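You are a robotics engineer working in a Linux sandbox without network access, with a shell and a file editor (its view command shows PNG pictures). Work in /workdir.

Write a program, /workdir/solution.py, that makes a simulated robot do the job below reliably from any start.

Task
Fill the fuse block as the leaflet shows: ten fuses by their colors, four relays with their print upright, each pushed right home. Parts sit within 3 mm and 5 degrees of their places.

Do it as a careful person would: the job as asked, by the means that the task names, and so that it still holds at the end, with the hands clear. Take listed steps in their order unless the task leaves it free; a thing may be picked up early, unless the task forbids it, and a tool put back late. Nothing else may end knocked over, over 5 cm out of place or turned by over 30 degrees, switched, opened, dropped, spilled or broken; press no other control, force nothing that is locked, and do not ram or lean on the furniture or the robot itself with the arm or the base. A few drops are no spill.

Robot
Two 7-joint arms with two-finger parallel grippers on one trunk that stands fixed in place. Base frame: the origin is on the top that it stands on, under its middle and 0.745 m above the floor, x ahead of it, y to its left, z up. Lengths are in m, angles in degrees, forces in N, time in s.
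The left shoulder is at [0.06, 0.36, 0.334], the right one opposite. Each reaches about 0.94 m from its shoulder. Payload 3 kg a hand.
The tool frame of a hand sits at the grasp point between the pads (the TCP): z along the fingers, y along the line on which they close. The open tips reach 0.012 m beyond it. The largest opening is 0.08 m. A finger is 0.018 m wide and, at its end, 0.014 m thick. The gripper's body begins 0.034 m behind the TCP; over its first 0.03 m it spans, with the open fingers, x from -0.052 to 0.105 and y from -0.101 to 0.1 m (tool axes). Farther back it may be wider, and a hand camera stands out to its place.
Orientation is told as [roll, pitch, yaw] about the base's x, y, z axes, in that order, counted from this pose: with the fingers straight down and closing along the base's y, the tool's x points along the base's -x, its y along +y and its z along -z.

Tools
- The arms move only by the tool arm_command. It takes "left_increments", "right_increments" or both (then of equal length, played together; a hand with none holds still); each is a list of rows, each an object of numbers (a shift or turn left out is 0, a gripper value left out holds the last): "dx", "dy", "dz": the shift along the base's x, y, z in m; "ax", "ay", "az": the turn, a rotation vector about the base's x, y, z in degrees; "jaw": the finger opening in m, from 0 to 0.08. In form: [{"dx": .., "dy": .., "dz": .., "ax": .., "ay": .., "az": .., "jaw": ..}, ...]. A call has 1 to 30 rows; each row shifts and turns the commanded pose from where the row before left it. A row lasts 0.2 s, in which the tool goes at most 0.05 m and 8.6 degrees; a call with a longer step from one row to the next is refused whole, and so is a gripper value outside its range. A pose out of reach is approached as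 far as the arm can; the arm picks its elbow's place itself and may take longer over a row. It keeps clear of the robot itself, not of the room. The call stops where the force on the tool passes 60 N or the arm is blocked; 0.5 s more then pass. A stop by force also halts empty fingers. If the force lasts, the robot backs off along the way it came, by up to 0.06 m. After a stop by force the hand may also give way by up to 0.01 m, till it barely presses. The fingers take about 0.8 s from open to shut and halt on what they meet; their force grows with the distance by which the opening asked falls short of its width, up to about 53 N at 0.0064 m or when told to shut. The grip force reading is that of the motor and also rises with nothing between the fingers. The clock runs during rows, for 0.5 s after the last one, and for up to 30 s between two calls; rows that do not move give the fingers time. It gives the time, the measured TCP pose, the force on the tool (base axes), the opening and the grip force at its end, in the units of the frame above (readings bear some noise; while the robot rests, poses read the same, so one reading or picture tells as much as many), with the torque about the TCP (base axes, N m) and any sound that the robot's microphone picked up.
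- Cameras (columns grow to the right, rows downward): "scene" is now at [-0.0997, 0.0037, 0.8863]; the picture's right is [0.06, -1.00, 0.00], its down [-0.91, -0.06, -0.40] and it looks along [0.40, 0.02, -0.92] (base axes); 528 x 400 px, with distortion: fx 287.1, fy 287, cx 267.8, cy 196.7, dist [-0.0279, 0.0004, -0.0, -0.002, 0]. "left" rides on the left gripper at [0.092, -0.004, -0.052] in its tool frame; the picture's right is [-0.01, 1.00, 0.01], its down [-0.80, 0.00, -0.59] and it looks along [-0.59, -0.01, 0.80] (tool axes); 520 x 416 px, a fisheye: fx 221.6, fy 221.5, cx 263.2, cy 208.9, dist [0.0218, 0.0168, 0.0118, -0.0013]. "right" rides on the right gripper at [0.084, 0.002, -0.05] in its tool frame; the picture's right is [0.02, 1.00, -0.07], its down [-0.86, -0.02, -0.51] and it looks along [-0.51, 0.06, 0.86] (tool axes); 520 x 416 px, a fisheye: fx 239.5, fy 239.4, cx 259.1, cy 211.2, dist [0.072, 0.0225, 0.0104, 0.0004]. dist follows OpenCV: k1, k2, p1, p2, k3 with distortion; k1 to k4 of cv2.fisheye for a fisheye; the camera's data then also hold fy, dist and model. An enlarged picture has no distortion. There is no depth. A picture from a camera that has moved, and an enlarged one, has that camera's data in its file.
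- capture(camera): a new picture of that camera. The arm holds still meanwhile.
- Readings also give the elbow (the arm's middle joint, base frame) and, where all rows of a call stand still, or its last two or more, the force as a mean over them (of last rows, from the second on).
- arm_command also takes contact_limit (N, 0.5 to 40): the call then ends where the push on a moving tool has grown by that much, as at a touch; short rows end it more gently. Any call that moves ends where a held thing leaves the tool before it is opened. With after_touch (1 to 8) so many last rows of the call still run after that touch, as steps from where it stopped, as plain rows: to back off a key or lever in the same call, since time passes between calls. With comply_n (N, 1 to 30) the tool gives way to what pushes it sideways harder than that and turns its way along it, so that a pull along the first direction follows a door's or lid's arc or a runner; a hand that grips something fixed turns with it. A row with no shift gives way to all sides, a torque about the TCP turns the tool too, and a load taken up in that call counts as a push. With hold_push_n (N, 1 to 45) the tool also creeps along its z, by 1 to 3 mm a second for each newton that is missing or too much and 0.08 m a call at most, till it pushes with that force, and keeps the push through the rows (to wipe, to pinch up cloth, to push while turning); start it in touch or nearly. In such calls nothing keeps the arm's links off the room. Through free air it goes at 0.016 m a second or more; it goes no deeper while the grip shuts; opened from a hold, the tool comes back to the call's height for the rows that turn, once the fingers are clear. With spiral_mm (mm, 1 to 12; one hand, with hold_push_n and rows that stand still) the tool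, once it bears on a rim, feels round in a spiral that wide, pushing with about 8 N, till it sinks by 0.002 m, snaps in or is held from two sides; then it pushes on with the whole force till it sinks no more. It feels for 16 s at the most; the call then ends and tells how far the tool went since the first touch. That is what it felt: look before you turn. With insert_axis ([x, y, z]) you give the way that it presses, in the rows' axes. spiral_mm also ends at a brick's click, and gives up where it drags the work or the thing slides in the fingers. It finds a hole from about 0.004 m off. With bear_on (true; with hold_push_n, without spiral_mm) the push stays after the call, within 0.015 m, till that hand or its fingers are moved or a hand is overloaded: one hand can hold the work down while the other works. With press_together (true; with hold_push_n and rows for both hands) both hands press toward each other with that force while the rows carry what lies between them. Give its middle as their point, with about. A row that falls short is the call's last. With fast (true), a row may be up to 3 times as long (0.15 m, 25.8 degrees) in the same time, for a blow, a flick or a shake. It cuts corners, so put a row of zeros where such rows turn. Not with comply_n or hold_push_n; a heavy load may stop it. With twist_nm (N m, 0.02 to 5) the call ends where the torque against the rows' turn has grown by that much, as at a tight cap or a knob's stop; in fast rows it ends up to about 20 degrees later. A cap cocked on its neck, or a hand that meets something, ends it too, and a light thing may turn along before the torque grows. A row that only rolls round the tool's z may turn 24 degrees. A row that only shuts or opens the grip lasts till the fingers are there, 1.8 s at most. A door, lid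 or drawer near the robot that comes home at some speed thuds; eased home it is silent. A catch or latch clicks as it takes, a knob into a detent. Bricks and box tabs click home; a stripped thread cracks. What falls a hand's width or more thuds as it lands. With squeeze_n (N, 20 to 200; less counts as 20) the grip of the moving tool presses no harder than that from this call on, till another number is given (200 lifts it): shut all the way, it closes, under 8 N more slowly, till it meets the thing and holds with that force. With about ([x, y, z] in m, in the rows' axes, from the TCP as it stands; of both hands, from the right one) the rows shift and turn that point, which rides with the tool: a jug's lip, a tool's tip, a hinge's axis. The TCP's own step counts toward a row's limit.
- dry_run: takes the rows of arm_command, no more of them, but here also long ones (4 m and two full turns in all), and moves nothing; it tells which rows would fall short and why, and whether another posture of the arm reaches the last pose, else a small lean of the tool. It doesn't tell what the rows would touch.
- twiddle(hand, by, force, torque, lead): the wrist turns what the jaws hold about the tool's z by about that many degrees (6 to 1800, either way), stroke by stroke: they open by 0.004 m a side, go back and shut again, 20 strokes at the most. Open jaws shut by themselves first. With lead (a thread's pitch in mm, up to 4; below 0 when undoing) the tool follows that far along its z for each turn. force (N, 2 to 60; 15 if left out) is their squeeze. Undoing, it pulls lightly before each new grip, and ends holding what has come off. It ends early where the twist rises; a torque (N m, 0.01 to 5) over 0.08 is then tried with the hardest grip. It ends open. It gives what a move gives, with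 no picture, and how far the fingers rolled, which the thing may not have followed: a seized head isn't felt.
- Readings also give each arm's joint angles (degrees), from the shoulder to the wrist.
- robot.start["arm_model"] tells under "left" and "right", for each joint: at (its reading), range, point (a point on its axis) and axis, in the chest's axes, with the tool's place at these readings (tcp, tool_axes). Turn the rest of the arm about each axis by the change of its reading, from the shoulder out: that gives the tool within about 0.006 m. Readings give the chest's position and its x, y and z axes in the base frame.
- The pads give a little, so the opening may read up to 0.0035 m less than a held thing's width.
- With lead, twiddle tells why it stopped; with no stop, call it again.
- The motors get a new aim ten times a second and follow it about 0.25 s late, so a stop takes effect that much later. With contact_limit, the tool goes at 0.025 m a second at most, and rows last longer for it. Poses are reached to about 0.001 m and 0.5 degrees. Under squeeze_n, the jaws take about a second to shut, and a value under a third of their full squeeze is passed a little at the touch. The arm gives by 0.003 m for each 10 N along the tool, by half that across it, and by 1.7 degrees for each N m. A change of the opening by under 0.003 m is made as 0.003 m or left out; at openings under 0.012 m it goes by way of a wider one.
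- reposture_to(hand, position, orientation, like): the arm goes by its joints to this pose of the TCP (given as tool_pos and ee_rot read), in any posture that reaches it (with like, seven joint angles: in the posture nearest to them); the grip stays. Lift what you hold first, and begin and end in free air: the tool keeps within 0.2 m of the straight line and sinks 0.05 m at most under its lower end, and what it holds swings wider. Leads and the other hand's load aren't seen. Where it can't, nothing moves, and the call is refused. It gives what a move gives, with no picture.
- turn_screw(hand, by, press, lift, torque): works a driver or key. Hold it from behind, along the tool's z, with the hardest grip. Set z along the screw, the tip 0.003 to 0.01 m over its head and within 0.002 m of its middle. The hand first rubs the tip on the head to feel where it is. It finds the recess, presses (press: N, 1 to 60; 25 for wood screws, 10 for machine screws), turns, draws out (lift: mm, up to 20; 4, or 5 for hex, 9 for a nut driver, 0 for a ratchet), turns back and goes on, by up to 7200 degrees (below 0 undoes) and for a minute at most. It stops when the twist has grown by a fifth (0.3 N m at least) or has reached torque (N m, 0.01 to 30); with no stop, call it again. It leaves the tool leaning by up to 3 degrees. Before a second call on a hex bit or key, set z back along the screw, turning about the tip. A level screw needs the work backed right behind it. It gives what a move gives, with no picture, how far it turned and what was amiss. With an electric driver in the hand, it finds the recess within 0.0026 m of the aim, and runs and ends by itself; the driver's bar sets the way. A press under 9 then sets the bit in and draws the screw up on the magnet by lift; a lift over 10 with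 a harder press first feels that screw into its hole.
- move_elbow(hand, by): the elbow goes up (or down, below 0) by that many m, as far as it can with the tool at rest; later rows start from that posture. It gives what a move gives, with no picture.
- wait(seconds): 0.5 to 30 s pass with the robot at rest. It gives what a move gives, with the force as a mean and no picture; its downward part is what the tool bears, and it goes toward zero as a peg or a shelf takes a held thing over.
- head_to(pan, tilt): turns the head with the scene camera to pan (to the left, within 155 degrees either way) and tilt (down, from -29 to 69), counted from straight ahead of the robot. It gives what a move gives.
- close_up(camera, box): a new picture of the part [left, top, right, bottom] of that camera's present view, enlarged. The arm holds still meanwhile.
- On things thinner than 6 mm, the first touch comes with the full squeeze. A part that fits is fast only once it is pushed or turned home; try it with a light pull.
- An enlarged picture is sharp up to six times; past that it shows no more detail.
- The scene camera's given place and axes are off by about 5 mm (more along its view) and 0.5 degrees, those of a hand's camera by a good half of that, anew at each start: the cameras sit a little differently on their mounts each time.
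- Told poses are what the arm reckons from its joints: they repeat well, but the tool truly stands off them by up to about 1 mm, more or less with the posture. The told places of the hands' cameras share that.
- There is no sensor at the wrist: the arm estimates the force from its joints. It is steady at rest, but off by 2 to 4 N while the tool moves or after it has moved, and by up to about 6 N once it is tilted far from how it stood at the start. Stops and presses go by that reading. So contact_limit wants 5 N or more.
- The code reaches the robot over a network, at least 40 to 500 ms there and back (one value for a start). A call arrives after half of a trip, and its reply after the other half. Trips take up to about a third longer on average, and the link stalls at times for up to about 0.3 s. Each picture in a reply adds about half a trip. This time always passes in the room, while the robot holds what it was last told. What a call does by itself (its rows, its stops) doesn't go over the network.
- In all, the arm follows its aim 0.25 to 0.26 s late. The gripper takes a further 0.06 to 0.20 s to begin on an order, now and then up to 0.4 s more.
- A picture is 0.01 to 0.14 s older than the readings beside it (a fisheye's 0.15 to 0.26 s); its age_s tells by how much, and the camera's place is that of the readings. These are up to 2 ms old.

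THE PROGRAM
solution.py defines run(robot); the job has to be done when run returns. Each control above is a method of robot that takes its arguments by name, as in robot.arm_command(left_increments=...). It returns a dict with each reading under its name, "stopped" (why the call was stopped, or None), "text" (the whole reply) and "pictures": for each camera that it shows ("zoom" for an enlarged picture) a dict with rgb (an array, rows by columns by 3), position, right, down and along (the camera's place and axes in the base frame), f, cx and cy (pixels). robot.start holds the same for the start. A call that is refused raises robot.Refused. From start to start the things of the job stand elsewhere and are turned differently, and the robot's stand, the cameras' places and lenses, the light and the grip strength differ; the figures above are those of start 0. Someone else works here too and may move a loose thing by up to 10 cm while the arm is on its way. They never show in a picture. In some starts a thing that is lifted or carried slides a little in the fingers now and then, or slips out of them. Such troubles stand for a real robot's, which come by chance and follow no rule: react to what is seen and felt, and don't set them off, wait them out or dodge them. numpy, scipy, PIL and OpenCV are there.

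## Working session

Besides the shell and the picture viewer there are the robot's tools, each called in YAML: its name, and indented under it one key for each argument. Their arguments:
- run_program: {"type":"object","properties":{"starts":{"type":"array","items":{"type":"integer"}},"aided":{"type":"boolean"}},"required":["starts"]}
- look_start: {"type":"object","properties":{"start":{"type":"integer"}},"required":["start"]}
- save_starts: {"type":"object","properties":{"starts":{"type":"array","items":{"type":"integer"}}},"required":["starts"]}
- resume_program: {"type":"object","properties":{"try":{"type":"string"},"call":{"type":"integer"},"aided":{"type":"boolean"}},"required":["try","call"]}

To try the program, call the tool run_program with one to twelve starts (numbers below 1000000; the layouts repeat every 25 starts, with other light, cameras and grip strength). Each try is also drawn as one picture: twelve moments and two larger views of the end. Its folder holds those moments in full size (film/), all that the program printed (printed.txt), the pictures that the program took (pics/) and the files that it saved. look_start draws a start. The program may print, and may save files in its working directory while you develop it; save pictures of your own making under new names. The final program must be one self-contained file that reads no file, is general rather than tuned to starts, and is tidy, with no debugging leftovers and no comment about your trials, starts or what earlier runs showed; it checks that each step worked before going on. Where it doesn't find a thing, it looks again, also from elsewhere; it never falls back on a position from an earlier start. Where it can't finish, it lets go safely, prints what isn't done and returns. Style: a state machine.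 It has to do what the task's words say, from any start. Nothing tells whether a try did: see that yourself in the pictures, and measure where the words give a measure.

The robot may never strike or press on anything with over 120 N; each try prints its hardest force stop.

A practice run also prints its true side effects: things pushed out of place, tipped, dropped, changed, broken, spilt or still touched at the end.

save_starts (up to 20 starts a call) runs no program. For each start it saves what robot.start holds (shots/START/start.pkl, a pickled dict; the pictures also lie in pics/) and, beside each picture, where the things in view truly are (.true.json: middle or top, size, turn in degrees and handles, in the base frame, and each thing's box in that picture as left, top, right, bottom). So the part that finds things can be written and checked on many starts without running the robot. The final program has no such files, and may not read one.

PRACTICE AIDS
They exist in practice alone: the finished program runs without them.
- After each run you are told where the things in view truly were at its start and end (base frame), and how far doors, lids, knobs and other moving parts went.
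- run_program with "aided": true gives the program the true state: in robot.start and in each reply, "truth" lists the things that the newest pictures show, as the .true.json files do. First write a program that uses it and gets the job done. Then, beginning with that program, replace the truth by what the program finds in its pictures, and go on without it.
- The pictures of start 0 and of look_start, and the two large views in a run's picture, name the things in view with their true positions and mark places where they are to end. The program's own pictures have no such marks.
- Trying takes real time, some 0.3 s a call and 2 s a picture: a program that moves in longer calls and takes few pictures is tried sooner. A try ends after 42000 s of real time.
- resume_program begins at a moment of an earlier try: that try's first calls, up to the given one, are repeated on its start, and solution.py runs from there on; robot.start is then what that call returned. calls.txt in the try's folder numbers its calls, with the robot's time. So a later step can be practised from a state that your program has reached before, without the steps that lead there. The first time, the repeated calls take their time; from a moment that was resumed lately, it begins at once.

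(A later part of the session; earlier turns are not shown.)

```bash
cd /workdir/dev; cat src/a_geom.py src/b_arm.py src/d_rig.py
```

```text
import itertools
from contextlib import contextmanager, suppress
from dataclasses import dataclass, replace
from enum import Enum, auto

import cv2
import numpy as np
from scipy import ndimage
from scipy.optimize import least_squares, linear_sum_assignment
from scipy.spatial.transform import Rotation

MM = 0.001
HANDS = ("left", "right")
OTHER = {"left": "right", "right": "left"}
SIDE = {"left": 1.0, "right": -1.0}
EX, EY, UP = np.eye(3)
FINGERS_DOWN = np.diag([-1.0, 1.0, -1.0])


# ---------------------------------------------------------------- geometry

def unit(v):
    v = np.asarray(v, float)
    return v / np.maximum(np.linalg.norm(v, axis=-1, keepdims=True), 1e-12)


def turn(axis, degrees):
    return Rotation.from_rotvec(np.asarray(axis, float) * degrees, degrees=True).as_matrix()


def rotvec(R):
    return Rotation.from_matrix(R).as_rotvec(degrees=True)


def heading(v):
    return float(np.degrees(np.arctan2(v[1], v[0])))


def grid(*axes):
    return np.stack(np.meshgrid(*axes, indexing="ij"), -1).reshape(-1, len(axes)).astype(float)


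class Pose:
    """A place p and axes R (as columns). a @ b chains poses, a(points) carries points."""

    def __init__(self, p=(0, 0, 0), R=None):
        self.p = np.array(p, float)
        self.R = np.eye(3) if R is None else np.array(R, float)

    def __matmul__(self, other):
        return Pose(self(other.p), self.R @ other.R)

    def __call__(self, points):
        return np.asarray(points, float) @ self.R.T + self.p

    def inverse(self):
        return Pose(-self.p @ self.R, self.R.T)

    def shifted(self, by):
        return Pose(self.p + by, self.R)

    def backed(self, by):
        return self.shifted(-by * self.R[:, 2])

    def toward(self, other, share):
        return Pose(self.p + share * (other.p - self.p), turn(rotvec(other.R @ self.R.T), share) @ self.R)

    def gap(self, other):
        """Distance in metres and angle in degrees to another pose."""
        return np.linalg.norm(other.p - self.p), np.linalg.norm(rotvec(other.R @ self.R.T))


def hand_axes(yaw, pitch=0.0, roll=0.0):
    return Rotation.from_euler("xyz", [roll, pitch, yaw], degrees=True).as_matrix() @ FINGERS_DOWN


# ---------------------------------------------------------------- model of an arm

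class Chain:
    """Kinematics of one arm, and balls that cover its links."""

    def __init__(self, model, chest):
        self.at = np.array(model["at"], float)
        self.low, self.high = np.array(model["range"], float).T
        self.point = chest(model["point"])
        self.axis = unit(model["axis"]) @ chest.R.T
        axes = Rotation.from_matrix(np.array(model["tool_axes"]).T).as_matrix()
        self.tool = chest @ Pose(model["tcp"], axes)
        self.skew = np.cross(np.eye(3)[None], self.axis[:, None])
        self.link, self.centre, self.radius = (np.array(column) for column in zip(*self._balls()))

    def _balls(self):
        P, A = self.point, self.axis
        upper = unit(P[2] - P[1])
        fore = A[4] * np.sign(A[4] @ (P[4] - P[3]))
        for z in np.arange(0.03, P[0][2] - 0.03, 0.04):
            yield 0, [P[0][0], P[0][1], z], 0.075 if z < 0.05 else 0.064
        for s in (-0.065, 0.0, 0.065):
            yield 2, P[1] + s * A[1], 0.066
        for s in (0.07, 0.13, 0.19, 0.25):
            yield 3, P[1] + s * upper, 0.066
        for s in (-0.055, 0.0, 0.055):
            yield 4, P[3] + s * A[3], 0.062
        for s in (0.32, 0.27, 0.22):
            yield 5, P[4] - s * fore, 0.062
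        for s, out in ((0.16, 0.05), (0.11, 0.07), (0.055, 0.075), (0.0, 0.075)):
            yield 5, P[4] - s * fore + out * A[5], 0.05
        yield 6, P[4], 0.056
        for z in (-0.24, -0.2, -0.16, -0.125):
            yield 7, self.tool([0, 0, z]), 0.048
        for y, z in itertools.product(np.linspace(-0.08, 0.08, 7), (-0.054, -0.085, -0.115)):
            yield 7, self.tool([0, y, z]), 0.026
        for x, z, r in ((0.094, -0.067, 0.022), (0.06, -0.08, 0.015), (-0.036, -0.062, 0.024)):
            yield 7, self.tool([x, 0, z]), r
        for y, z in itertools.product((-0.032, 0.0, 0.032), (-0.022, 0.0)):
            yield 7, self.tool([0, y, z]), 0.014

    def _links(self, q):
        """Each link's turn and shift away from the model's posture, for postures q (n, 7)."""
        angle = np.radians(q - self.at)[..., None, None]
        local = np.eye(3) + np.sin(angle) * self.skew + (1 - np.cos(angle)) * (self.skew @ self.skew)
        R = np.empty((len(q), 8, 3, 3))
        t = np.zeros((len(q), 8, 3))
        R[:, 0] = np.eye(3)
        for j in range(7):
            R[:, j + 1] = R[:, j] @ local[:, j]
            t[:, j + 1] = t[:, j] + (R[:, j] - R[:, j + 1]) @ self.point[j]
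        return R, t

    def tools(self, q):
        R, t = self._links(np.atleast_2d(q))
        return R[:, 7] @ self.tool.p + t[:, 7], R[:, 7] @ self.tool.R

    def balls(self, q):
        R, t = self._links(np.atleast_2d(q))
        return np.einsum("nbij,bj->nbi", R[:, self.link], self.centre) + t[:, self.link]

    def solve(self, p, R, q, steps=45):
        """Move postures q till the tool is at places p with axes R. Returns them and which got there."""
        q = np.array(q, float)
        low, high = self.low + JOINT_MARGIN[0], self.high - JOINT_MARGIN[1]
        for step in range(steps + 1):
            turns, shifts = self._links(q)
            tip = turns[:, 7] @ self.tool.p + shifts[:, 7]
            twist = Rotation.from_matrix(R @ (turns[:, 7] @ self.tool.R).transpose(0, 2, 1)).as_rotvec()
            miss = np.hstack([p - tip, 0.25 * twist])
            if step == steps:
                return q, np.linalg.norm(miss, axis=1) < 0.5 * MM
            axis = np.einsum("njab,jb->nja", turns[:, :7], self.axis)
            point = np.einsum("njab,jb->nja", turns[:, :7], self.point) + shifts[:, :7]
            J = np.concatenate([np.cross(axis, tip[:, None] - point), 0.25 * axis], -1)
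            ease = np.clip(low + 20 - q, 0, None) - np.clip(q - high + 20, 0, None)
            ease = np.radians(ease) * (0.2 if step < steps - 6 else 0.0)
            free = J * np.clip(np.minimum(q - low, high - q) / 8, 0.02, 1)[..., None]
            rest = miss - np.einsum("nja,nj->na", J, ease)
            pull = np.linalg.solve(J.transpose(0, 2, 1) @ free + 2e-5 * np.eye(6), rest[..., None])
            dq = np.degrees((free @ pull)[..., 0] + ease)
            q = np.clip(q + dq * np.minimum(1, 20 / (abs(dq).max(1, keepdims=True) + 1e-9)), low, high)

    def seeds(self, p):
        """Postures with the elbow and the wrist turned various ways, roughly facing p."""
        sense = np.sign(self.axis[0][2])
        facing = self.at[0] + sense * (heading(p - self.point[0]) - heading(self.axis[1]) + 90)
        usual = [[facing + swing, lean, -swing, 130, 0, 50, roll]
                 for swing, lean in ((0, 0), (55, -25), (-55, -25), (55, 25), (-55, 25), (110, -25), (-110, -25))
                 for roll in (-150, -45, 60)]
        # Only with the forearm rolled over can the hand point straight down close to the arm's own foot.
        rolled = [[facing, 10, 0, 150, over, -20, roll] for over in (-145, 145) for roll in (-130, 40)]
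        return np.array(usual + rolled)

    def own_gap(self, balls):
        """Least distance between links of this arm that can meet."""
        gaps = [ball_gap(balls[:, a], self.radius[a], balls[:, b], self.radius[b])
                for a, b in ((self.link <= 2, self.link >= 6), (self.link == 3, self.link == 7),
                             (self.link == 0, self.link == 5))]
        return np.min(gaps, 0)


JOINT_MARGIN = np.array([[6, 6, 6, 34, 6, 2.5, 8], [6, 6, 6, 2.5, 6, 8, 8]], float)


def ball_gap(a, ra, b, rb):
    square = (a ** 2).sum(-1)[..., None] + (b ** 2).sum(-1)[..., None, :] - 2 * a @ np.swapaxes(b, -1, -2)
    return (np.sqrt(np.maximum(square, 0)) - ra[:, None] - rb).min((-1, -2))


@dataclass
class Box:
    pose: Pose
    half: np.ndarray

    def distance(self, points):
        out = abs(self.pose.inverse()(points)) - self.half
        return np.linalg.norm(np.maximum(out, 0), axis=-1) + np.minimum(out.max(-1), 0)

    def hides(self, points, eye):
        """Whether the box lies between each point and the eye."""
        start = self.pose.inverse()(points)
        ray = self.pose.inverse()(eye) - start + 1e-12
        ends = np.array([(-self.half - start) / ray, (self.half - start) / ray])
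        return np.maximum(ends.min(0).max(-1), 0) < np.minimum(ends.max(0).min(-1), 1)

    def corners(self):
        return self.pose(grid(*[(-1, 1)] * 3) * self.half)


def box_gaps(poses, pieces, boxes):
    """For a body made of boxes (pieces), at each of some poses: at least this far it is from the other boxes."""
    R = np.array([pose.R for pose in poses])
    middles = np.array([pose([piece.pose.p for piece in pieces]) for pose in poses])
    halves = np.array([piece.half for piece in pieces])
    gaps = np.full(len(poses), 0.05)
    for box in boxes:
        near = np.flatnonzero((box.distance(middles) - np.linalg.norm(halves, axis=1)).min(1) < gaps)
        own = R[near].transpose(0, 2, 1)
        crossed = unit(np.cross(own[:, :, None], box.pose.R.T) + 1e-9).reshape(-1, 9, 3)
        axes = np.hstack([own, np.broadcast_to(box.pose.R.T, own.shape), crossed])
        apart = abs(axes @ (middles[near] - box.pose.p).transpose(0, 2, 1))
        apart -= abs(axes @ R[near]) @ halves.T + abs(axes @ box.pose.R) @ box.half[:, None]
        gaps[near] = np.minimum(gaps[near], apart.max(1).min(1))
    return gaps


def drum(x, y, radius, top):
    half = np.array([radius, radius * np.tan(np.radians(15)), top / 2 + 0.01])
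    return [Box(Pose([x, y, top - half[2]], turn(UP, yaw)), half) for yaw in range(0, 180, 30)]


# The camera mast with its bar and foot, and the room kept round the arms' feet, with their plates.
TRUNK = [Box(Pose([-0.06, 0, 0.55], turn(EY, -8)), np.array([0.03, 0.02, 0.45])),
         Box(Pose([-0.02, 0, 0.05]), np.array([0.086, 0.023, 0.06])),
         *drum(0, 0, 0.052, 0.075),
         *(box for y in (0.36, -0.36) for box in drum(0.06, y, 0.1, 0.09) + drum(0.06, y, 0.086, 0.2)),
         *(Box(Pose([0.03, y, -0.02]), np.array([0.125, 0.092, 0.02])) for y in (0.36, -0.36))]


class Trouble(Exception):
    """A step did not work out."""


class NoWay(Trouble):
    """A move can't be made, and wasn't."""


# ---------------------------------------------------------------- the robot

PARKED = {hand: Pose([0.3, 0.62 * SIDE[hand], 0.36], hand_axes(0)) for hand in HANDS}


class Rig:
    """Moves the arms clear of each other and of the known obstacles, and takes pictures."""

    def __init__(self, robot):
        self.robot = robot
        self.now = start = robot.start
        chest = Pose(start["chest position"], np.array(start["chest axes"]).T)
        self.chain = {h: Chain(start["arm_model"][h], chest) for h in HANDS}
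        self.mount = {h: Mount(start["pictures"][h], self.pose(h)) for h in HANDS}
        self.aim = {h: self.pose(h) for h in HANDS}
        self.obstacles = list(TRUNK)
        self.floor = 0.1
        self.random = np.random.default_rng(0)
        self.parked = {h: self.postures(h, [[PARKED[h]]])[0][1] for h in HANDS}

    def call(self, name, **arguments):
        try:
            reply = getattr(self.robot, name)(**arguments)
        except self.robot.Refused as refusal:
            raise NoWay(f"{name} was refused: {refusal}") from refusal
        if "left_tool_pos" in reply:
            self.now = reply
        return reply

    def pose(self, hand):
        roll, pitch, yaw = self.now[hand + "_ee_rot"]
        return Pose(self.now[hand + "_tool_pos"], hand_axes(yaw, pitch, roll))

    def joints(self, hand):
        return np.array(self.now[hand + "_joint angles"], float)

    def opening(self, hand):
        return self.now[hand + "_opening"]

    def capture(self, hand):
        return Picture(self.call("capture", camera=hand)["pictures"][hand], self.mount[hand])

    def zoom(self, hand, points):
        """An enlarged picture that holds these points."""
        mount = self.mount[hand]
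        size = np.array(mount.lens.rgb.shape[1::-1])
        uv = mount.lens.pixels(points, self.pose(hand) @ mount.told @ mount.error)
        low = np.clip(uv.min(0), 0, size - 24)
        high = np.clip(uv.max(0), low + 24, size)
        reply = self.call("close_up", camera=hand, box=[int(v) for v in (*low, *high)])
        return Picture(reply["pictures"]["zoom"], mount)

    def rows(self, hand, target, step, jaw=None):
        start = self.aim[hand]
        distance, angle = start.gap(target)
        count = int(np.clip(np.ceil(max(distance / step, angle / 7)), 1, 30))
        change = np.r_[target.p - start.p, rotvec(target.R @ start.R.T)] / count
        row = dict(zip(("dx", "dy", "dz", "ax", "ay", "az"), change.tolist()))
        if jaw is not None:
            row["jaw"] = float(jaw)
        return [row] * count

    def slide(self, hand, target, step=0.03, jaw=None, **options):
        """Move the tool in a straight line, by step a row."""
        reply = self.call("arm_command", **{hand + "_increments": self.rows(hand, target, step, jaw)}, **options)
        distance, angle = self.pose(hand).gap(target)
        arrived = not reply["stopped"] and "hold_push_n" not in options and distance < 4 * MM and angle < 2
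        self.aim[hand] = target if arrived else self.pose(hand)
        return arrived

    def move(self, hand, target, step=0.03, jaw=None):
        """Slide the tool, and see that it arrives."""
        for _ in range(2):
            if self.slide(hand, target, step, jaw):
                return
            if self.now["stopped"]:
                raise Trouble(self.now["stopped"])
        raise NoWay(f"the {hand} hand falls short")

    def jaw(self, hand, width):
        self.call("arm_command", **{hand + "_increments": [{"jaw": float(width)}, {}]})

    def push(self, hand):
        """Press down till a part snaps home or the push is firm, and ease off. Returns whether it snapped.

        The arm flexes sideways under the push, which would jam the part, so each step gives way to that load."""
        rest, load = np.array(self.now[hand + "_ft_force"]), np.zeros(3)
        for _ in range(22):
            step = np.r_[0.2 * load[:2], -2] * MM
            reply = self.call("arm_command", **{hand + "_increments": [dict(zip(("dx", "dy", "dz"), step.tolist())), {}, {}]})
            self.aim[hand] = self.pose(hand) if reply["stopped"] else self.aim[hand].shifted(step)
            load = reply[hand + "_ft_force"] - rest
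            if reply["stopped"] or self.snapped() or load[2] > 50:
                break
        snapped = self.snapped()
        self.slide(hand, self.pose(hand), 5 * MM)
        return snapped

    def snapped(self):
        """Whether a part was heard going home in the last move."""
        return any(line.startswith("heard") and ("snap" in line or "click" in line) for line in self.now["text"].splitlines())

    def clearance(self, hand, q, floor, other=None, travelling=True):
        """For postures q: the least distance to the obstacles, the other arm and, for the hand, the height floor.

        When it isn't travelling, the gripper may be near things: the planner checks that with a finer model."""
        chain, mate = self.chain[hand], self.chain[OTHER[hand]]
        balls = chain.balls(q)
        moving = chain.link >= 3
        coarse = moving & (travelling | (chain.radius > 0.04))
        mate_balls = mate.balls(self.joints(OTHER[hand]) if other is None else other)
        mate_radius = mate.radius + (0.06 if travelling else 0.025) * (mate.link <= 2)
        lowest = np.where(chain.link == 7, floor, max(floor, self.floor - 0.04)) + chain.radius
        gaps = [chain.own_gap(balls) - (0.03 if travelling else 0.015),
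                ball_gap(balls[:, moving], chain.radius[moving], mate_balls, mate_radius),
                (balls[:, moving, 2] - lowest[moving]).min(1)]
        gaps += [(box.distance(balls[:, coarse]) - chain.radius[coarse]).min(1) for box in self.obstacles]
        return np.min(gaps, 0)

    def postures(self, hand, routes, other=None, floor=-1.0):
        """For each route (a few poses in a row) the cost and the best posture at its first pose; cost inf if none."""
        chain = self.chain[hand]
        seeds = np.array([np.vstack([self.joints(hand), chain.seeds(route[-1].p)]) for route in routes])
        owner = np.repeat(np.arange(len(routes)), seeds.shape[1])
        q = seeds.reshape(-1, 7)
        cost = np.zeros(len(q))
        for leg in range(-1, -len(routes[0]) - 1, -1):
            before = q
            q, good = chain.solve(np.array([r[leg].p for r in routes])[owner],
                                  np.array([r[leg].R for r in routes])[owner], q, 45 if leg == -1 else 20)
            travelling = leg == -len(routes[0])
            if travelling:
                good &= (q[:, 3] < 160) | (q[:, 2] > -60)
            swing = abs(q - before).max(1) * (leg < -1)
            good &= swing < 75
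            q, owner, cost, swing = q[good], owner[good], cost[good], swing[good]
            if not len(q):
                break
            gap = self.clearance(hand, q, floor, other, travelling)
            room = np.minimum(q - chain.low - JOINT_MARGIN[0], chain.high - JOINT_MARGIN[1] - q)
            strain = (np.clip(1 - room / 20, 0, 1) ** 2).sum(1) + 2 * np.clip(1 - gap / 0.04, 0, 1) ** 2
            strain += (np.maximum(swing - 20, 0) / 40) ** 2
            cost = np.maximum(cost, np.where(gap > 0.008, strain, np.inf))
        cost = cost + (q[:, 2] / 110) ** 2 + (q[:, 4] / 170) ** 2 + abs(q - self.joints(hand)).max(1, initial=0) / 400
        best = [(np.inf, None)] * len(routes)
        for index in np.argsort(-cost):
            if np.isfinite(cost[index]):
                best[owner[index]] = (float(cost[index]), q[index])
        return best

    def path(self, hand, goal):
        """Postures from the present one to goal, with clear straight lines between them."""
        chain, start = self.chain[hand], self.joints(hand)
        ends = np.minimum(self.clearance(hand, np.array([start, goal]), self.floor - 0.015), 0.015) - 0.003

        def clear(way):
            q = np.vstack([np.linspace(a, b, int(abs(b - a).max() / 2.5) + 2) for a, b in zip(way, way[1:])])
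            need = np.minimum(ends[0] + abs(q - start).max(1) / 4000, ends[1] + abs(q - goal).max(1) / 4000)
            return (self.clearance(hand, q, self.floor - 0.015) > np.minimum(need, 0.012)).all()

        if clear([start, goal]):
            return [start, goal]
        for spread, shares in itertools.product((8, 16, 30, 50), ([0.5], [0.2, 0.8])):
            middle = start + np.array(shares)[:, None] * (goal - start)
            vias = np.clip(middle + self.random.normal(0, spread, (150, len(shares), 7)),
                           chain.low + JOINT_MARGIN[0], chain.high - JOINT_MARGIN[1])
            gap = self.clearance(hand, vias.reshape(-1, 7), self.floor).reshape(150, -1).min(1)
            stray = np.linalg.norm(chain.tools(vias.reshape(-1, 7))[0].reshape(150, -1, 3) - chain.tools(middle)[0], axis=-1).max(1)
            for index in np.argsort(0.15 * stray - np.minimum(gap, 0.06))[:25]:
                if gap[index] > 0.012 and stray[index] < 0.35 and clear([start, *vias[index], goal]):
                    return [start, *vias[index], goal]
        raise NoWay(f"the {hand} arm has no clear way")

    def leg(self, hand, a, b, end=None):
        """Go from posture a to b, in halves unless the way is short and nearly straight. end is the tool's exact pose at b."""
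        tips, axes = self.chain[hand].tools(np.linspace(a, b, 11))
        end = end or Pose(tips[-1], axes[-1])
        bulge = np.linalg.norm(tips - np.linspace(tips[0], tips[-1], 11), axis=1).max()
        swing = abs(b - a).max()
        if swing < 120 and bulge < 0.12 and tips[:, 2].min() > min(tips[0, 2], tips[-1, 2]) - 0.03:
            with suppress(NoWay):
                return self.reposture(hand, end, b)
            if swing < 15:
                return self.move(hand, end)
        self.leg(hand, a, (a + b) / 2)
        self.leg(hand, (a + b) / 2, b, end)

    def reposture(self, hand, pose, posture):
        angles = Rotation.from_matrix(pose.R @ FINGERS_DOWN).as_euler("xyz", degrees=True)
        reply = self.call("reposture_to", hand=hand, position=pose.p.tolist(), orientation=angles.tolist(),
                          like=posture.tolist())
        distance, angle = self.pose(hand).gap(pose)
        if reply["stopped"] or distance > 6 * MM or angle > 3:
            self.aim[hand] = self.pose(hand)
            raise Trouble(f"the {hand} arm stopped on its way: {reply['stopped']}")
        self.aim[hand] = pose

    def travel(self, hand, target, posture=None):
        """Go to a pose through free air, by the joints."""
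        if posture is None:
            posture = self.postures(hand, [[target]])[0][1]
        if posture is None:
            raise NoWay(f"the {hand} arm can't reach its place")
        way = self.path(hand, posture)
        for a, b in zip(way, way[1:]):
            self.leg(hand, a, b, target if b is posture else None)

    def park(self, hand):
        if self.pose(hand).gap(PARKED[hand])[0] > 0.01:
            self.travel(hand, PARKED[hand], self.parked[hand])

    def view(self, hand, eye, target, yaw):
        """Bring a hand's camera to eye, or as near as the arm allows, and point it at target."""
        home = unit((self.chain[hand].point[0] - eye) * [1, 1, 0])
        options = grid((0, 1, 2, 3, 4, -1, -2), (0, 1, 2), (0, 1, -1))
        poses = [self.mount[hand].tool_for(eye + 0.06 * (back * home + rise * UP), target, yaw + 25 * twist)
                 for back, rise, twist in options]
        detour = abs(options).sum(1)
        order, choices = np.argsort(detour, kind="stable"), []
        for batch, enough in zip(np.split(order, [1, 6, 18]), (1.5, 2.5, 3.5, np.inf)):
            found = self.postures(hand, [[poses[i]] for i in batch], floor=self.floor - 0.03)
            choices += [(cost + detour[i], i, posture) for i, (cost, posture) in zip(batch, found)]
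            choices.sort(key=lambda choice: choice[0])
            while choices and choices[0][0] < enough:
                _, index, posture = choices.pop(0)
                try:
                    return self.travel(hand, poses[index], posture)
                except NoWay:
                    pass
        raise NoWay(f"the {hand} camera can't get a view")
```

```bash
cd /workdir/dev; cat src/h_plan.py
```

```text
@dataclass(eq=False)
class Part:
    shape: Shape
    pose: Pose
    score: float
    colour: np.ndarray
    print_read: bool = False


def precedence(score, shape):
    """Which of two fits at one place counts. The top of a relay alone looks much like a fuse."""
    return score + 0.1 * (shape.name == "relay")


class Scene:
    """What is known of the things on the table."""

    def __init__(self, block, sheets):
        self.block, self.sheets = block, sheets
        self.shapes = {"fuse": fuse_shape(block.scale), "relay": relay_shape(block.scale)}
        self.seats, self.parts, self.racks, self.bulky, self.clutter, self.misses = [], [], [], [], [], []
        self.spots, self.foreseeing = None, False
        # The hands meet beside the block, so that a part that slips doesn't fall among the seated ones.
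        y = block.pose.p[1]
        self.meeting = np.array([0.35, np.clip(y - np.copysign(0.25, y), -0.13, 0.13), 0.17])

    @contextmanager
    def filled_up(self):
        """Within this, the block takes up the room that it will once it is full."""
        self.foreseeing = True
        yield
        self.foreseeing = False

    def home(self, seat):
        """The pose of a part that is right home in a seat."""
        place = self.block.at(SEATS[seat.kind][seat.number])
        return Pose(place + self.shapes[seat.kind].half[2] * UP, self.block.pose.R)

    def add(self, part):
        """Note a part that was seen, unless a better fit is known at its place."""
        rivals = [other for other in self.parts if part and other.pose.gap(part.pose)[0] < 0.014]
        if part and all(precedence(part.score, part.shape) > precedence(other.score, other.shape) for other in rivals):
            self.parts = [other for other in self.parts if other not in rivals] + [part]

    def doubt(self, part):
        """It grows as a part's fit gets poorer, and with each time that nothing was got at its place."""
        return max(0, 0.6 - part.score + 0.1 * sum(np.linalg.norm(part.pose.p - miss) < 0.01 for miss in self.misses))

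    def sure(self, part):
        return self.doubt(part) < 0.125

    def matches(self):
        """For each empty seat the loose part of its colour, as far as there is one."""
        seats = [seat for seat in self.seats if not seat.filled]
        gaps = np.array([[colour_gap(seat.colour, part.colour) + 9 * (seat.kind != part.shape.name) for part in self.parts]
                         for seat in seats]).reshape(len(seats), len(self.parts))
        doubt = np.array([self.doubt(part) for part in self.parts])
        costs = np.where((gaps < 0.6) & (doubt < 0.45), gaps + doubt, 9)
        return {seats[i]: self.parts[j] for i, j in zip(*linear_sum_assignment(costs)) if costs[i, j] < 9}

    def complete(self, surely=False):
        """Whether a part is known for each empty seat."""
        known = [part for part in self.matches().values() if not surely or self.sure(part)]
        return len(known) == sum(not seat.filled for seat in self.seats)

    def seat_for(self, part):
        return next((seat for seat, match in self.matches().items() if match is part), None)

    def solids(self):
        """Boxes for all that has a known shape, but for the loose parts."""
        seated = [Box(self.home(seat), self.shapes[seat.kind].half) for seat in self.seats if seat.filled or self.foreseeing]
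        return TRUNK + [sheet.box for sheet in self.sheets] + self.block.boxes + self.racks + self.bulky + seated

    def screens(self, centre):
        """The boxes that may hide something at centre."""
        return [Box(box.pose, box.half - MM) for box in self.solids()[len(TRUNK):] if 0 < box.distance(centre) < 0.07]

    def loose(self, without=None):
        return [box for part in self.parts if part is not without for box in part.shape.boxes(part.pose)]

    def obstacles(self, without=None):
        return self.solids() + self.clutter + self.loose(without)

    def room(self, tools, opening, without=None):
        """How far a hand at each of these poses is from the table and all things on it."""
        table, hand = [Box(Pose([0, 0, self.block.table - 0.1]), np.array([2, 2, 0.1]))], hand_boxes(opening)
        return np.min([box_gaps(tools, hand, self.obstacles(without)), box_gaps(tools, hand[6:], table),
                       box_gaps(tools, hand[:6], table) + 4 * MM], 0)


# ---------------------------------------------------------------- grips
# A grip is the tool's pose in the frame of the part that it holds.

TIP, PAD_BACK, PAD_HALF = 12.3 * MM, 6 * MM, 9 * MM
TRAVEL_HEIGHT = 0.1
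GIVE = 0.014  # how far the arm gives under a firm push


def hand_boxes(opening):
    """Six boxes for the fingers, then those for the rest of the hand, in the tool's frame."""
    inner = opening / 2 / MM
    spans = [((-wide, wide), (side * inner, side * (inner + thick)), along) for side in (1, -1)
             for wide, thick, along in ((9, 14.5, (-6, 12.3)), (10, 20, (-13, -6)), (11, 27, (-34, -13)))]
    spans += [((-24, 24), (-103, 103), (-130, -32)), ((-54, -24), (-20, 20), (-85, -43)),
              ((73, 103), (-25, 25), (-90, -47)), ((103, 115), (-25, 25), (-90, -58)),
              ((24, 73), (-20, 20), (-95, -65)),
              ((-46, 46), (-46, 46), (-250, -105))]
    return [Box(Pose(ends.mean(1)), np.ptp(ends, axis=1) / 2) for ends in np.array(spans) * MM]


def pad_reach(R, direction):
    """How far the pads of a tool with axes R reach beyond the TCP in a direction."""
    across, _, along = direction @ R
    return PAD_HALF * abs(across) + max(TIP * along, -PAD_BACK * along)


def above(tool):
    """The pose straight above at which the whole hand is at travelling height."""
    lowest = min(tool(box.corners())[:, 2].min() for box in hand_boxes(0.04))
    return tool.shifted(UP * max(TRAVEL_HEIGHT + 0.012 - lowest, 0))


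def entry(hand, tool):
    """Where travel ends on the way to a pose: above it, but aside from the mast and the arms' feet."""
    pose = above(tool)
    for y, keep in ((0, 0.19), (0.36 * SIDE[hand], 0.26), (-0.36 * SIDE[hand], 0.28)):
        away = (pose.p - [0.06 * bool(y), y, 0]) * [1, 1, 0]
        pose = pose.shifted(unit(away) * max(keep - np.linalg.norm(away), 0))
    return pose


def grip_width(shape, grip):
    return abs(grip.R[:, 1]).round() @ (2 * shape.half + shape.pin_length * UP)


def free_top(shape, grip):
    """How much of the body's top end the pads leave free."""
    return shape.half[2] - grip.p[2] - pad_reach(grip.R, UP)


def grip_use(shape, grip):
    """What a grip is good for: to insert the part, to give it to the other hand, or only to move it."""
    camera, closing, along = grip.R[2]
    if along < -0.8 and grip.p[2] - pad_reach(grip.R, -UP) > 5 * MM - shape.half[2]:
        return "insert"
    if abs(closing) < 0.3 and along > -0.17 and camera < 0.17 and free_top(shape, grip) > 9 * MM:
        return "give"
    return "move"


def grips(shape, pose):
    """The ways to take a resting part from above, as (cost, grip)."""
    axes, plumb = np.eye(3), abs(pose.R[2]).argmax()
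    down = -axes[plumb] * np.sign(pose.R[2, plumb])
    deepest = min(2 * shape.half[plumb] - 1.8 * MM, 21 * MM)
    depths = [deepest] + [depth for depth in (14 * MM, 8 * MM) if depth < deepest]
    pad = grid(np.arange(-8.5, 9), [0], np.arange(-5.2, 12)) * MM
    for closing, side in itertools.permutations({0, 1, 2} - {plumb}):
        if shape.name == "fuse" and closing == 0:
            continue
        for flip, pitch, depth in itertools.product((1, -1), (0, 12, -12, 27, -27, 42), depths):
            y = flip * axes[closing]
            R = turn(y, pitch) @ np.stack([np.cross(y, down), y, down], 1)
            if closing == 2:
                shifts = [(1.2, -UP * shape.pin_length / 2)] if depth == deepest else []
            elif side == 2:
                shifts = [(0.0, 0 * UP), (0.4, 6 * MM * UP), (0.0, UP * (shape.half[2] - 13.4 * MM - pad_reach(R, UP)))]
            else:
                shifts = [(0.4 * abs(way), 6 * MM * way * axes[side]) for way in (0, 1, -1)]
            for cost, shift in shifts:
                grip = Pose(shift + down * (depth - shape.half[plumb] - pad_reach(R, down)), R)
                covered = (abs(grip(pad)) < shape.half).all(1).sum()
                if covered > 35:
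                    yield cost + abs(pitch) / 30 + 30 / covered, grip


def taking_grip(shape, giving):
    """The grip from the top with which the other hand takes a part over."""
    y = -giving.R[:, 1].round()
    depth = min(free_top(shape, giving) - 2.5 * MM, 13 * MM)
    return Pose(UP * (shape.half[2] - depth + TIP), np.stack([np.cross(UP, y), y, -UP], 1))


def ways_down(shape, grip):
    """For laying a held part down: its axes as it is let go, and as it then comes to rest."""
    ways = []
    for pitch in range(-25, 45, 5):
        held = hand_axes(0, pitch) @ grip.R.T
        plumb = held[:, 0 if shape.name == "fuse" else (abs(held[2]) - [0, 0, held[2, 2] < 0]).argmax()]
        fall = Rotation.align_vectors(UP, plumb * np.sign(plumb[2] + 1e-9))[0]
        ways.append((fall.magnitude() + abs(pitch) / 1000, held, fall.as_matrix() @ held))
    tilt, held, resting = min(ways, key=lambda way: way[0])
    return (resting if tilt < 0.12 else held), resting


# ---------------------------------------------------------------- planning

@dataclass
class Plan:
    """A hand's job at the table: the tool's pose, the posture above it, and what else that job needs."""
    cost: float
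    hand: str = None
    tool: Pose = None
    posture: np.ndarray = None
    opening: float = 0.0
    grip: Pose = None
    goal: Pose = None
    shift: tuple = (0.0, 0.0, 0.0)
    job: str = "fit"

    def __bool__(self):
        return bool(np.isfinite(self.cost))


def cheapest(plans):
    return min(plans, key=lambda plan: plan.cost, default=Plan(np.inf))


class Planner:
    def __init__(self, rig, scene):
        self.rig, self.scene = rig, scene
        self.failed = []
        self.insert_costs = {}

    def forget(self):
        self.failed.clear()
        self.insert_costs.clear()

    def reachable(self, plans, most=10):
        """Of the cheapest plans for each hand, those that its arm can do, with their postures."""
        for plan in plans:
            gaps = [plan.tool.gap(old.tool) for old in self.failed if old.hand == plan.hand]
            plan.cost += 3 * sum(distance < 0.015 and angle < 20 for distance, angle in gaps)
        good = []
        for hand in HANDS:
            own = sorted((plan for plan in plans if plan and plan.hand == hand), key=lambda plan: plan.cost)
            own = [plan for plan in own if np.linalg.norm(plan.tool.p - self.rig.chain[hand].point[0]) < 0.92][:most]
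            routes = [[entry(hand, plan.tool), above(plan.tool), plan.tool, plan.tool.shifted(plan.shift)] for plan in own]
            for plan, (cost, posture) in zip(own, own and self.rig.postures(hand, routes, self.rig.parked[OTHER[hand]])):
                plan.cost, plan.posture = plan.cost + cost, posture
            good += [plan for plan in own if plan]
        return good

    def insertion(self, hand, grip, seat, part):
        shape = part.shape
        goals = [self.scene.home(seat) @ Pose(R=turn(UP, half)) for half in ((0, 180) if seat.kind == "fuse" else (0,))]
        opening = grip_width(shape, grip) + 6 * MM
        room = self.scene.room([goal @ grip for goal in goals], opening, part)
        return cheapest(self.reachable([Plan(0.0, hand, goal @ grip, opening=opening, goal=goal, shift=-GIVE * UP)
                                        for goal, gap in zip(goals, room) if gap > MM]))

    def meeting(self, giver, shape, grip):
        """Plans for the giving and the taking hand to meet in a V."""
        rig, taker = self.rig, OTHER[giver]
        lean = 45 + np.degrees(np.arcsin(np.clip(grip.R[2, 2], -1, 1))) / 2
        best = (np.inf,)
        for shift in sorted(grid((0, 0.06), (0, -0.05, 0.05, -0.1, 0.1), (0, 0.07)), key=np.linalg.norm):
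            detour = 20 * np.linalg.norm(shift)
            if best[0] < detour + 3:
                break
            taking = Pose(self.scene.meeting + shift, hand_axes(-90 * SIDE[taker], -lean))
            giving = taking @ taking_grip(shape, grip).inverse() @ grip
            cost, posture = rig.postures(giver, [[giving, giving.backed(0.09)]])[0]
            if posture is not None:
                more, other = rig.postures(taker, [[taking.backed(0.09), taking.backed(0.04)]], posture)[0]
                if cost + more + detour < best[0]:
                    best = cost + more + detour, Plan(cost, giver, giving, posture), Plan(more, taker, taking, other)
        if not np.isfinite(best[0]):
            raise NoWay("the hands have no room to meet")
        return best[1:]

    def pressing(self, seat):
        top = self.scene.home(seat).shifted(UP * (self.scene.shapes[seat.kind].half[2] + TIP))
        yaws = range(0, 360, 180 if seat.kind == "fuse" else 90)
        return cheapest(self.reachable([Plan(0.0, hand, top @ Pose(R=hand_axes(yaw)), shift=-GIVE * UP) for hand in HANDS for yaw in yaws]))

    def onward_cost(self, hand, grip, seat, part):
        """The cost of getting the part into its seat from this grip. A relay can be stood down and taken anew."""
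        handed = grip_use(part.shape, grip) == "give"
        if handed:
            hand, grip = OTHER[hand], taking_grip(part.shape, grip)
        key = (hand, seat, *grip.R.round(2).ravel(), *grip.p.round(3))
        if key not in self.insert_costs:
            self.insert_costs[key] = self.insertion(hand, grip, seat, part).cost
        return min(0.6 * self.insert_costs[key], 6.0 if handed and seat.kind == "relay" else np.inf)

    def pick(self, part, pose, seat=None):
        """How to take a part that rests at pose: so that it can go on to seat or, without one, anyhow."""
        options = [(cost, grip) for cost, grip in grips(part.shape, pose) if not seat or grip_use(part.shape, grip) != "move"]
        plans = []
        for width, group in itertools.groupby(options, lambda option: grip_width(part.shape, option[1])):
            group = list(group)
            tools = [pose @ grip for _, grip in group]
            slacks = np.array([6, 4, 2.5]) * MM
            margins = np.array([np.minimum(self.scene.room(tools, width + 2 * slack, part), slack - MM) for slack in slacks])
            for (cost, grip), tool, margin, slack in zip(group, tools, margins.max(0), slacks[margins.argmax(0)]):
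                if margin > 0.7 * MM:
                    cost += max(0, 1.6 - margin / (2.5 * MM))
                    plans += [Plan(cost, hand, tool, opening=width + 2 * slack, grip=grip) for hand in HANDS]
        plans.sort(key=lambda plan: plan.cost)
        # Only so much of the onward cost counts as could be saved if the part lay better.
        plain = sorted(options, key=lambda option: option[0])[:8] if seat else []
        least = min(filter(np.isfinite, (self.onward_cost(hand, grip, seat, part) for hand in HANDS for _, grip in plain)), default=0)
        for first in range(0, len(plans), 16):
            batch = plans[first:first + 16]
            for plan in batch if seat else ():
                plan.cost += max(0, self.onward_cost(plan.hand, plan.grip, seat, part) - least)
            if best := cheapest(self.reachable(batch)):
                return best
        return Plan(np.inf)

    def laying(self, hand, grip, part, seat):
        """Where and how to lay the held part down so that it can best be taken again."""
        spots = self.scene.spots
        room = np.min([box.distance(spots) for box in self.scene.obstacles(part)], 0)
        to_sheets = np.min([sheet.box.distance(spots) for sheet in self.scene.sheets], 0)
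        costs = (np.linalg.norm(spots - self.rig.pose(hand).p, axis=1) + 1.5 * np.linalg.norm(spots - self.scene.meeting, axis=1)
                 + 15 * np.clip(0.065 - room, 0, 1) + 8 * np.clip(0.13 - to_sheets, 0, 1) + np.where(room > 0.035, 0, np.inf))
        held, resting = ways_down(part.shape, grip)
        opening = grip_width(part.shape, grip) + 10 * MM
        fingers = np.vstack([box.corners() for box in hand_boxes(opening)])
        lowest = min(part.shape.lowest(Pose(R=held)), (Pose(R=held) @ grip)(fingers)[:, 2].min() - MM)
        best = Plan(np.inf)
        for looked in range(20):
            if best.cost < 3 + 0.5 * looked or not np.isfinite(costs).any():
                break
            cost, spot = costs.min(), np.r_[spots[costs.argmin()][:2], self.scene.block.table]
            costs[np.linalg.norm(spots - spot, axis=1) < 0.06] = np.inf
            plans = [Plan(cost, hand, Pose(spot - lowest * UP, yaw @ held) @ grip, opening=opening,
                          goal=Pose(spot - part.shape.lowest(Pose(R=resting)) * UP, yaw @ resting))
                     for yaw in turn(UP, np.arange(0, 360, 30)[:, None])]
            clear = self.scene.room([plan.tool for plan in plans], opening, part) > 4 * MM
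            for plan in self.reachable(list(itertools.compress(plans, clear)), 12):
                if plan.cost < best.cost:
                    with self.scene.filled_up():
                        plan.cost += min(self.pick(part, plan.goal, seat).cost, 20)
                    best = cheapest([best, plan])
        return best

    def holds_for_drag(self, part):
        """The ways to get hold of a part just to draw it along: pinched at any angle, under both fingertips or under one."""
        shape, pose = part.shape, part.pose
        rise = abs(pose.R[2]).round() @ shape.half
        top = pose.p + UP * rise
        middle = top - pose.R[:, 2] * [1, 1, 0] * shape.pin_length / 2
        width = 2 * np.hypot(shape.half[1], shape.half[2] + shape.pin_length / 2) + 5 * MM
        pinches, both, one = [], [], []
        for yaw, pitch, roll, depth in self.rig.random.uniform((0, -35, -25, 7 * MM), (360, 55, 25, rise + 3 * MM), (4000, 4)):
            R = hand_axes(yaw, pitch)
            pinches.append(Pose(middle + UP * (pad_reach(R, -UP) - depth) - 7 * MM * R[:, 2] * [1, 1, 0], R))
            R = hand_axes(yaw, pitch, roll - np.clip(roll, -5, 5))
            low = np.clip(10 * R[2, :2], -1, 1)
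            both.append(Pose(top + R @ [low[0] * PAD_HALF, low[1] * 0.012, -TIP], R))
            one.append(Pose(top + R @ [low[0] * PAD_HALF, np.sign(roll) * 0.047 + low[1] * 5 * MM, -TIP], R))
        tippy = rise / (3 * MM)
        for opening, tools, cost in ((width, pinches, 0.0), (0.0, both, tippy), (0.08, one, tippy + 1)):
            tools = list(itertools.compress(tools, self.scene.room(tools, opening, part) > 0.5 * MM))[:100]
            plans = [Plan(cost + 2 * abs(tool.R[2, :2]).sum(), hand, tool, opening=opening, job="wipe" if cost else "pinch")
                     for hand in HANDS for tool in tools]
            yield opening, self.reachable(plans, len(tools))

    def drag(self, part, seat):
        """How to draw a part out of a tight place."""
        pieces, others = part.shape.boxes(Pose()), self.scene.obstacles(part)
        best = Plan(np.inf)
        for (opening, starts), length in itertools.product(self.holds_for_drag(part), (0.025, 0.05, 0.1)):
            tracks = [np.arange(0, length + MM, 5 * MM)[:, None] * way for way in turn(UP, np.arange(0, 360, 7.5)[:, None]) @ EX]
            gaps = [box_gaps([part.pose.shifted(shift) for shift in track], pieces, others) for track in tracks]
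            tracks = [track for track, gap in zip(tracks, gaps) if gap.min() > min(gap[0], 2 * MM) - MM and starts]
            for track in tracks[::1 + len(tracks) // 10]:
                room = np.min([self.scene.room([start.tool.shifted(shift) for start in starts], opening, part)
                               for shift in track[::2]], 0)
                plans = [replace(start, cost=start.cost + 20 * length + max(0, 1 - gap / (5 * MM)), shift=track[-1])
                         for start, gap in zip(starts, room) if gap > 0.5 * MM]
                if cheapest(plans).cost + 1 < best.cost and (plan := cheapest(self.reachable(plans, 4))):
                    plan.goal = part.pose.shifted(plan.shift)
                    with self.scene.filled_up():
                        plan.cost += min(self.lift(part, plan.goal, seat).cost, 20 - 50 * length)
                    best = cheapest([best, plan])
        return best

    def lift(self, part, pose, seat):
        """How to take a part: for its seat if that goes well, else only to lay it down better."""
        plan = self.pick(part, pose, seat) if seat else Plan(np.inf)
        if plan.cost < 3:
            return plan
        moving, detour = self.pick(part, pose), 2.5 + (4 * seat.layings if seat else 0)
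        return plan if plan.cost < moving.cost + detour else replace(moving, cost=moving.cost + 2.5, job="move")

    def cramped(self, part):
        """Whether a part lies so near the block that it will be hard to get once that is full."""
        if self.scene.block.boxes[0].distance(part.pose.p) > 0.1:
            return False
        with self.scene.filled_up():
            return self.pick(part, part.pose).cost > 5.5

    def fetch(self, wanted, seat):
        """The next thing to do to get at a part, and the part to do it with: itself, or one that is in its way."""
        for part in sorted(self.scene.parts, key=lambda part: part.pose.gap(wanted.pose)[0]):
            if part.pose.gap(wanted.pose)[0] < 0.1:
                plan = self.lift(part, part.pose, seat if part is wanted else None)
                if plan.cost > 8:
                    plan = cheapest([plan, self.drag(part, self.scene.seat_for(part))])
                if plan:
                    return part, plan
        return wanted, Plan(np.inf)
```

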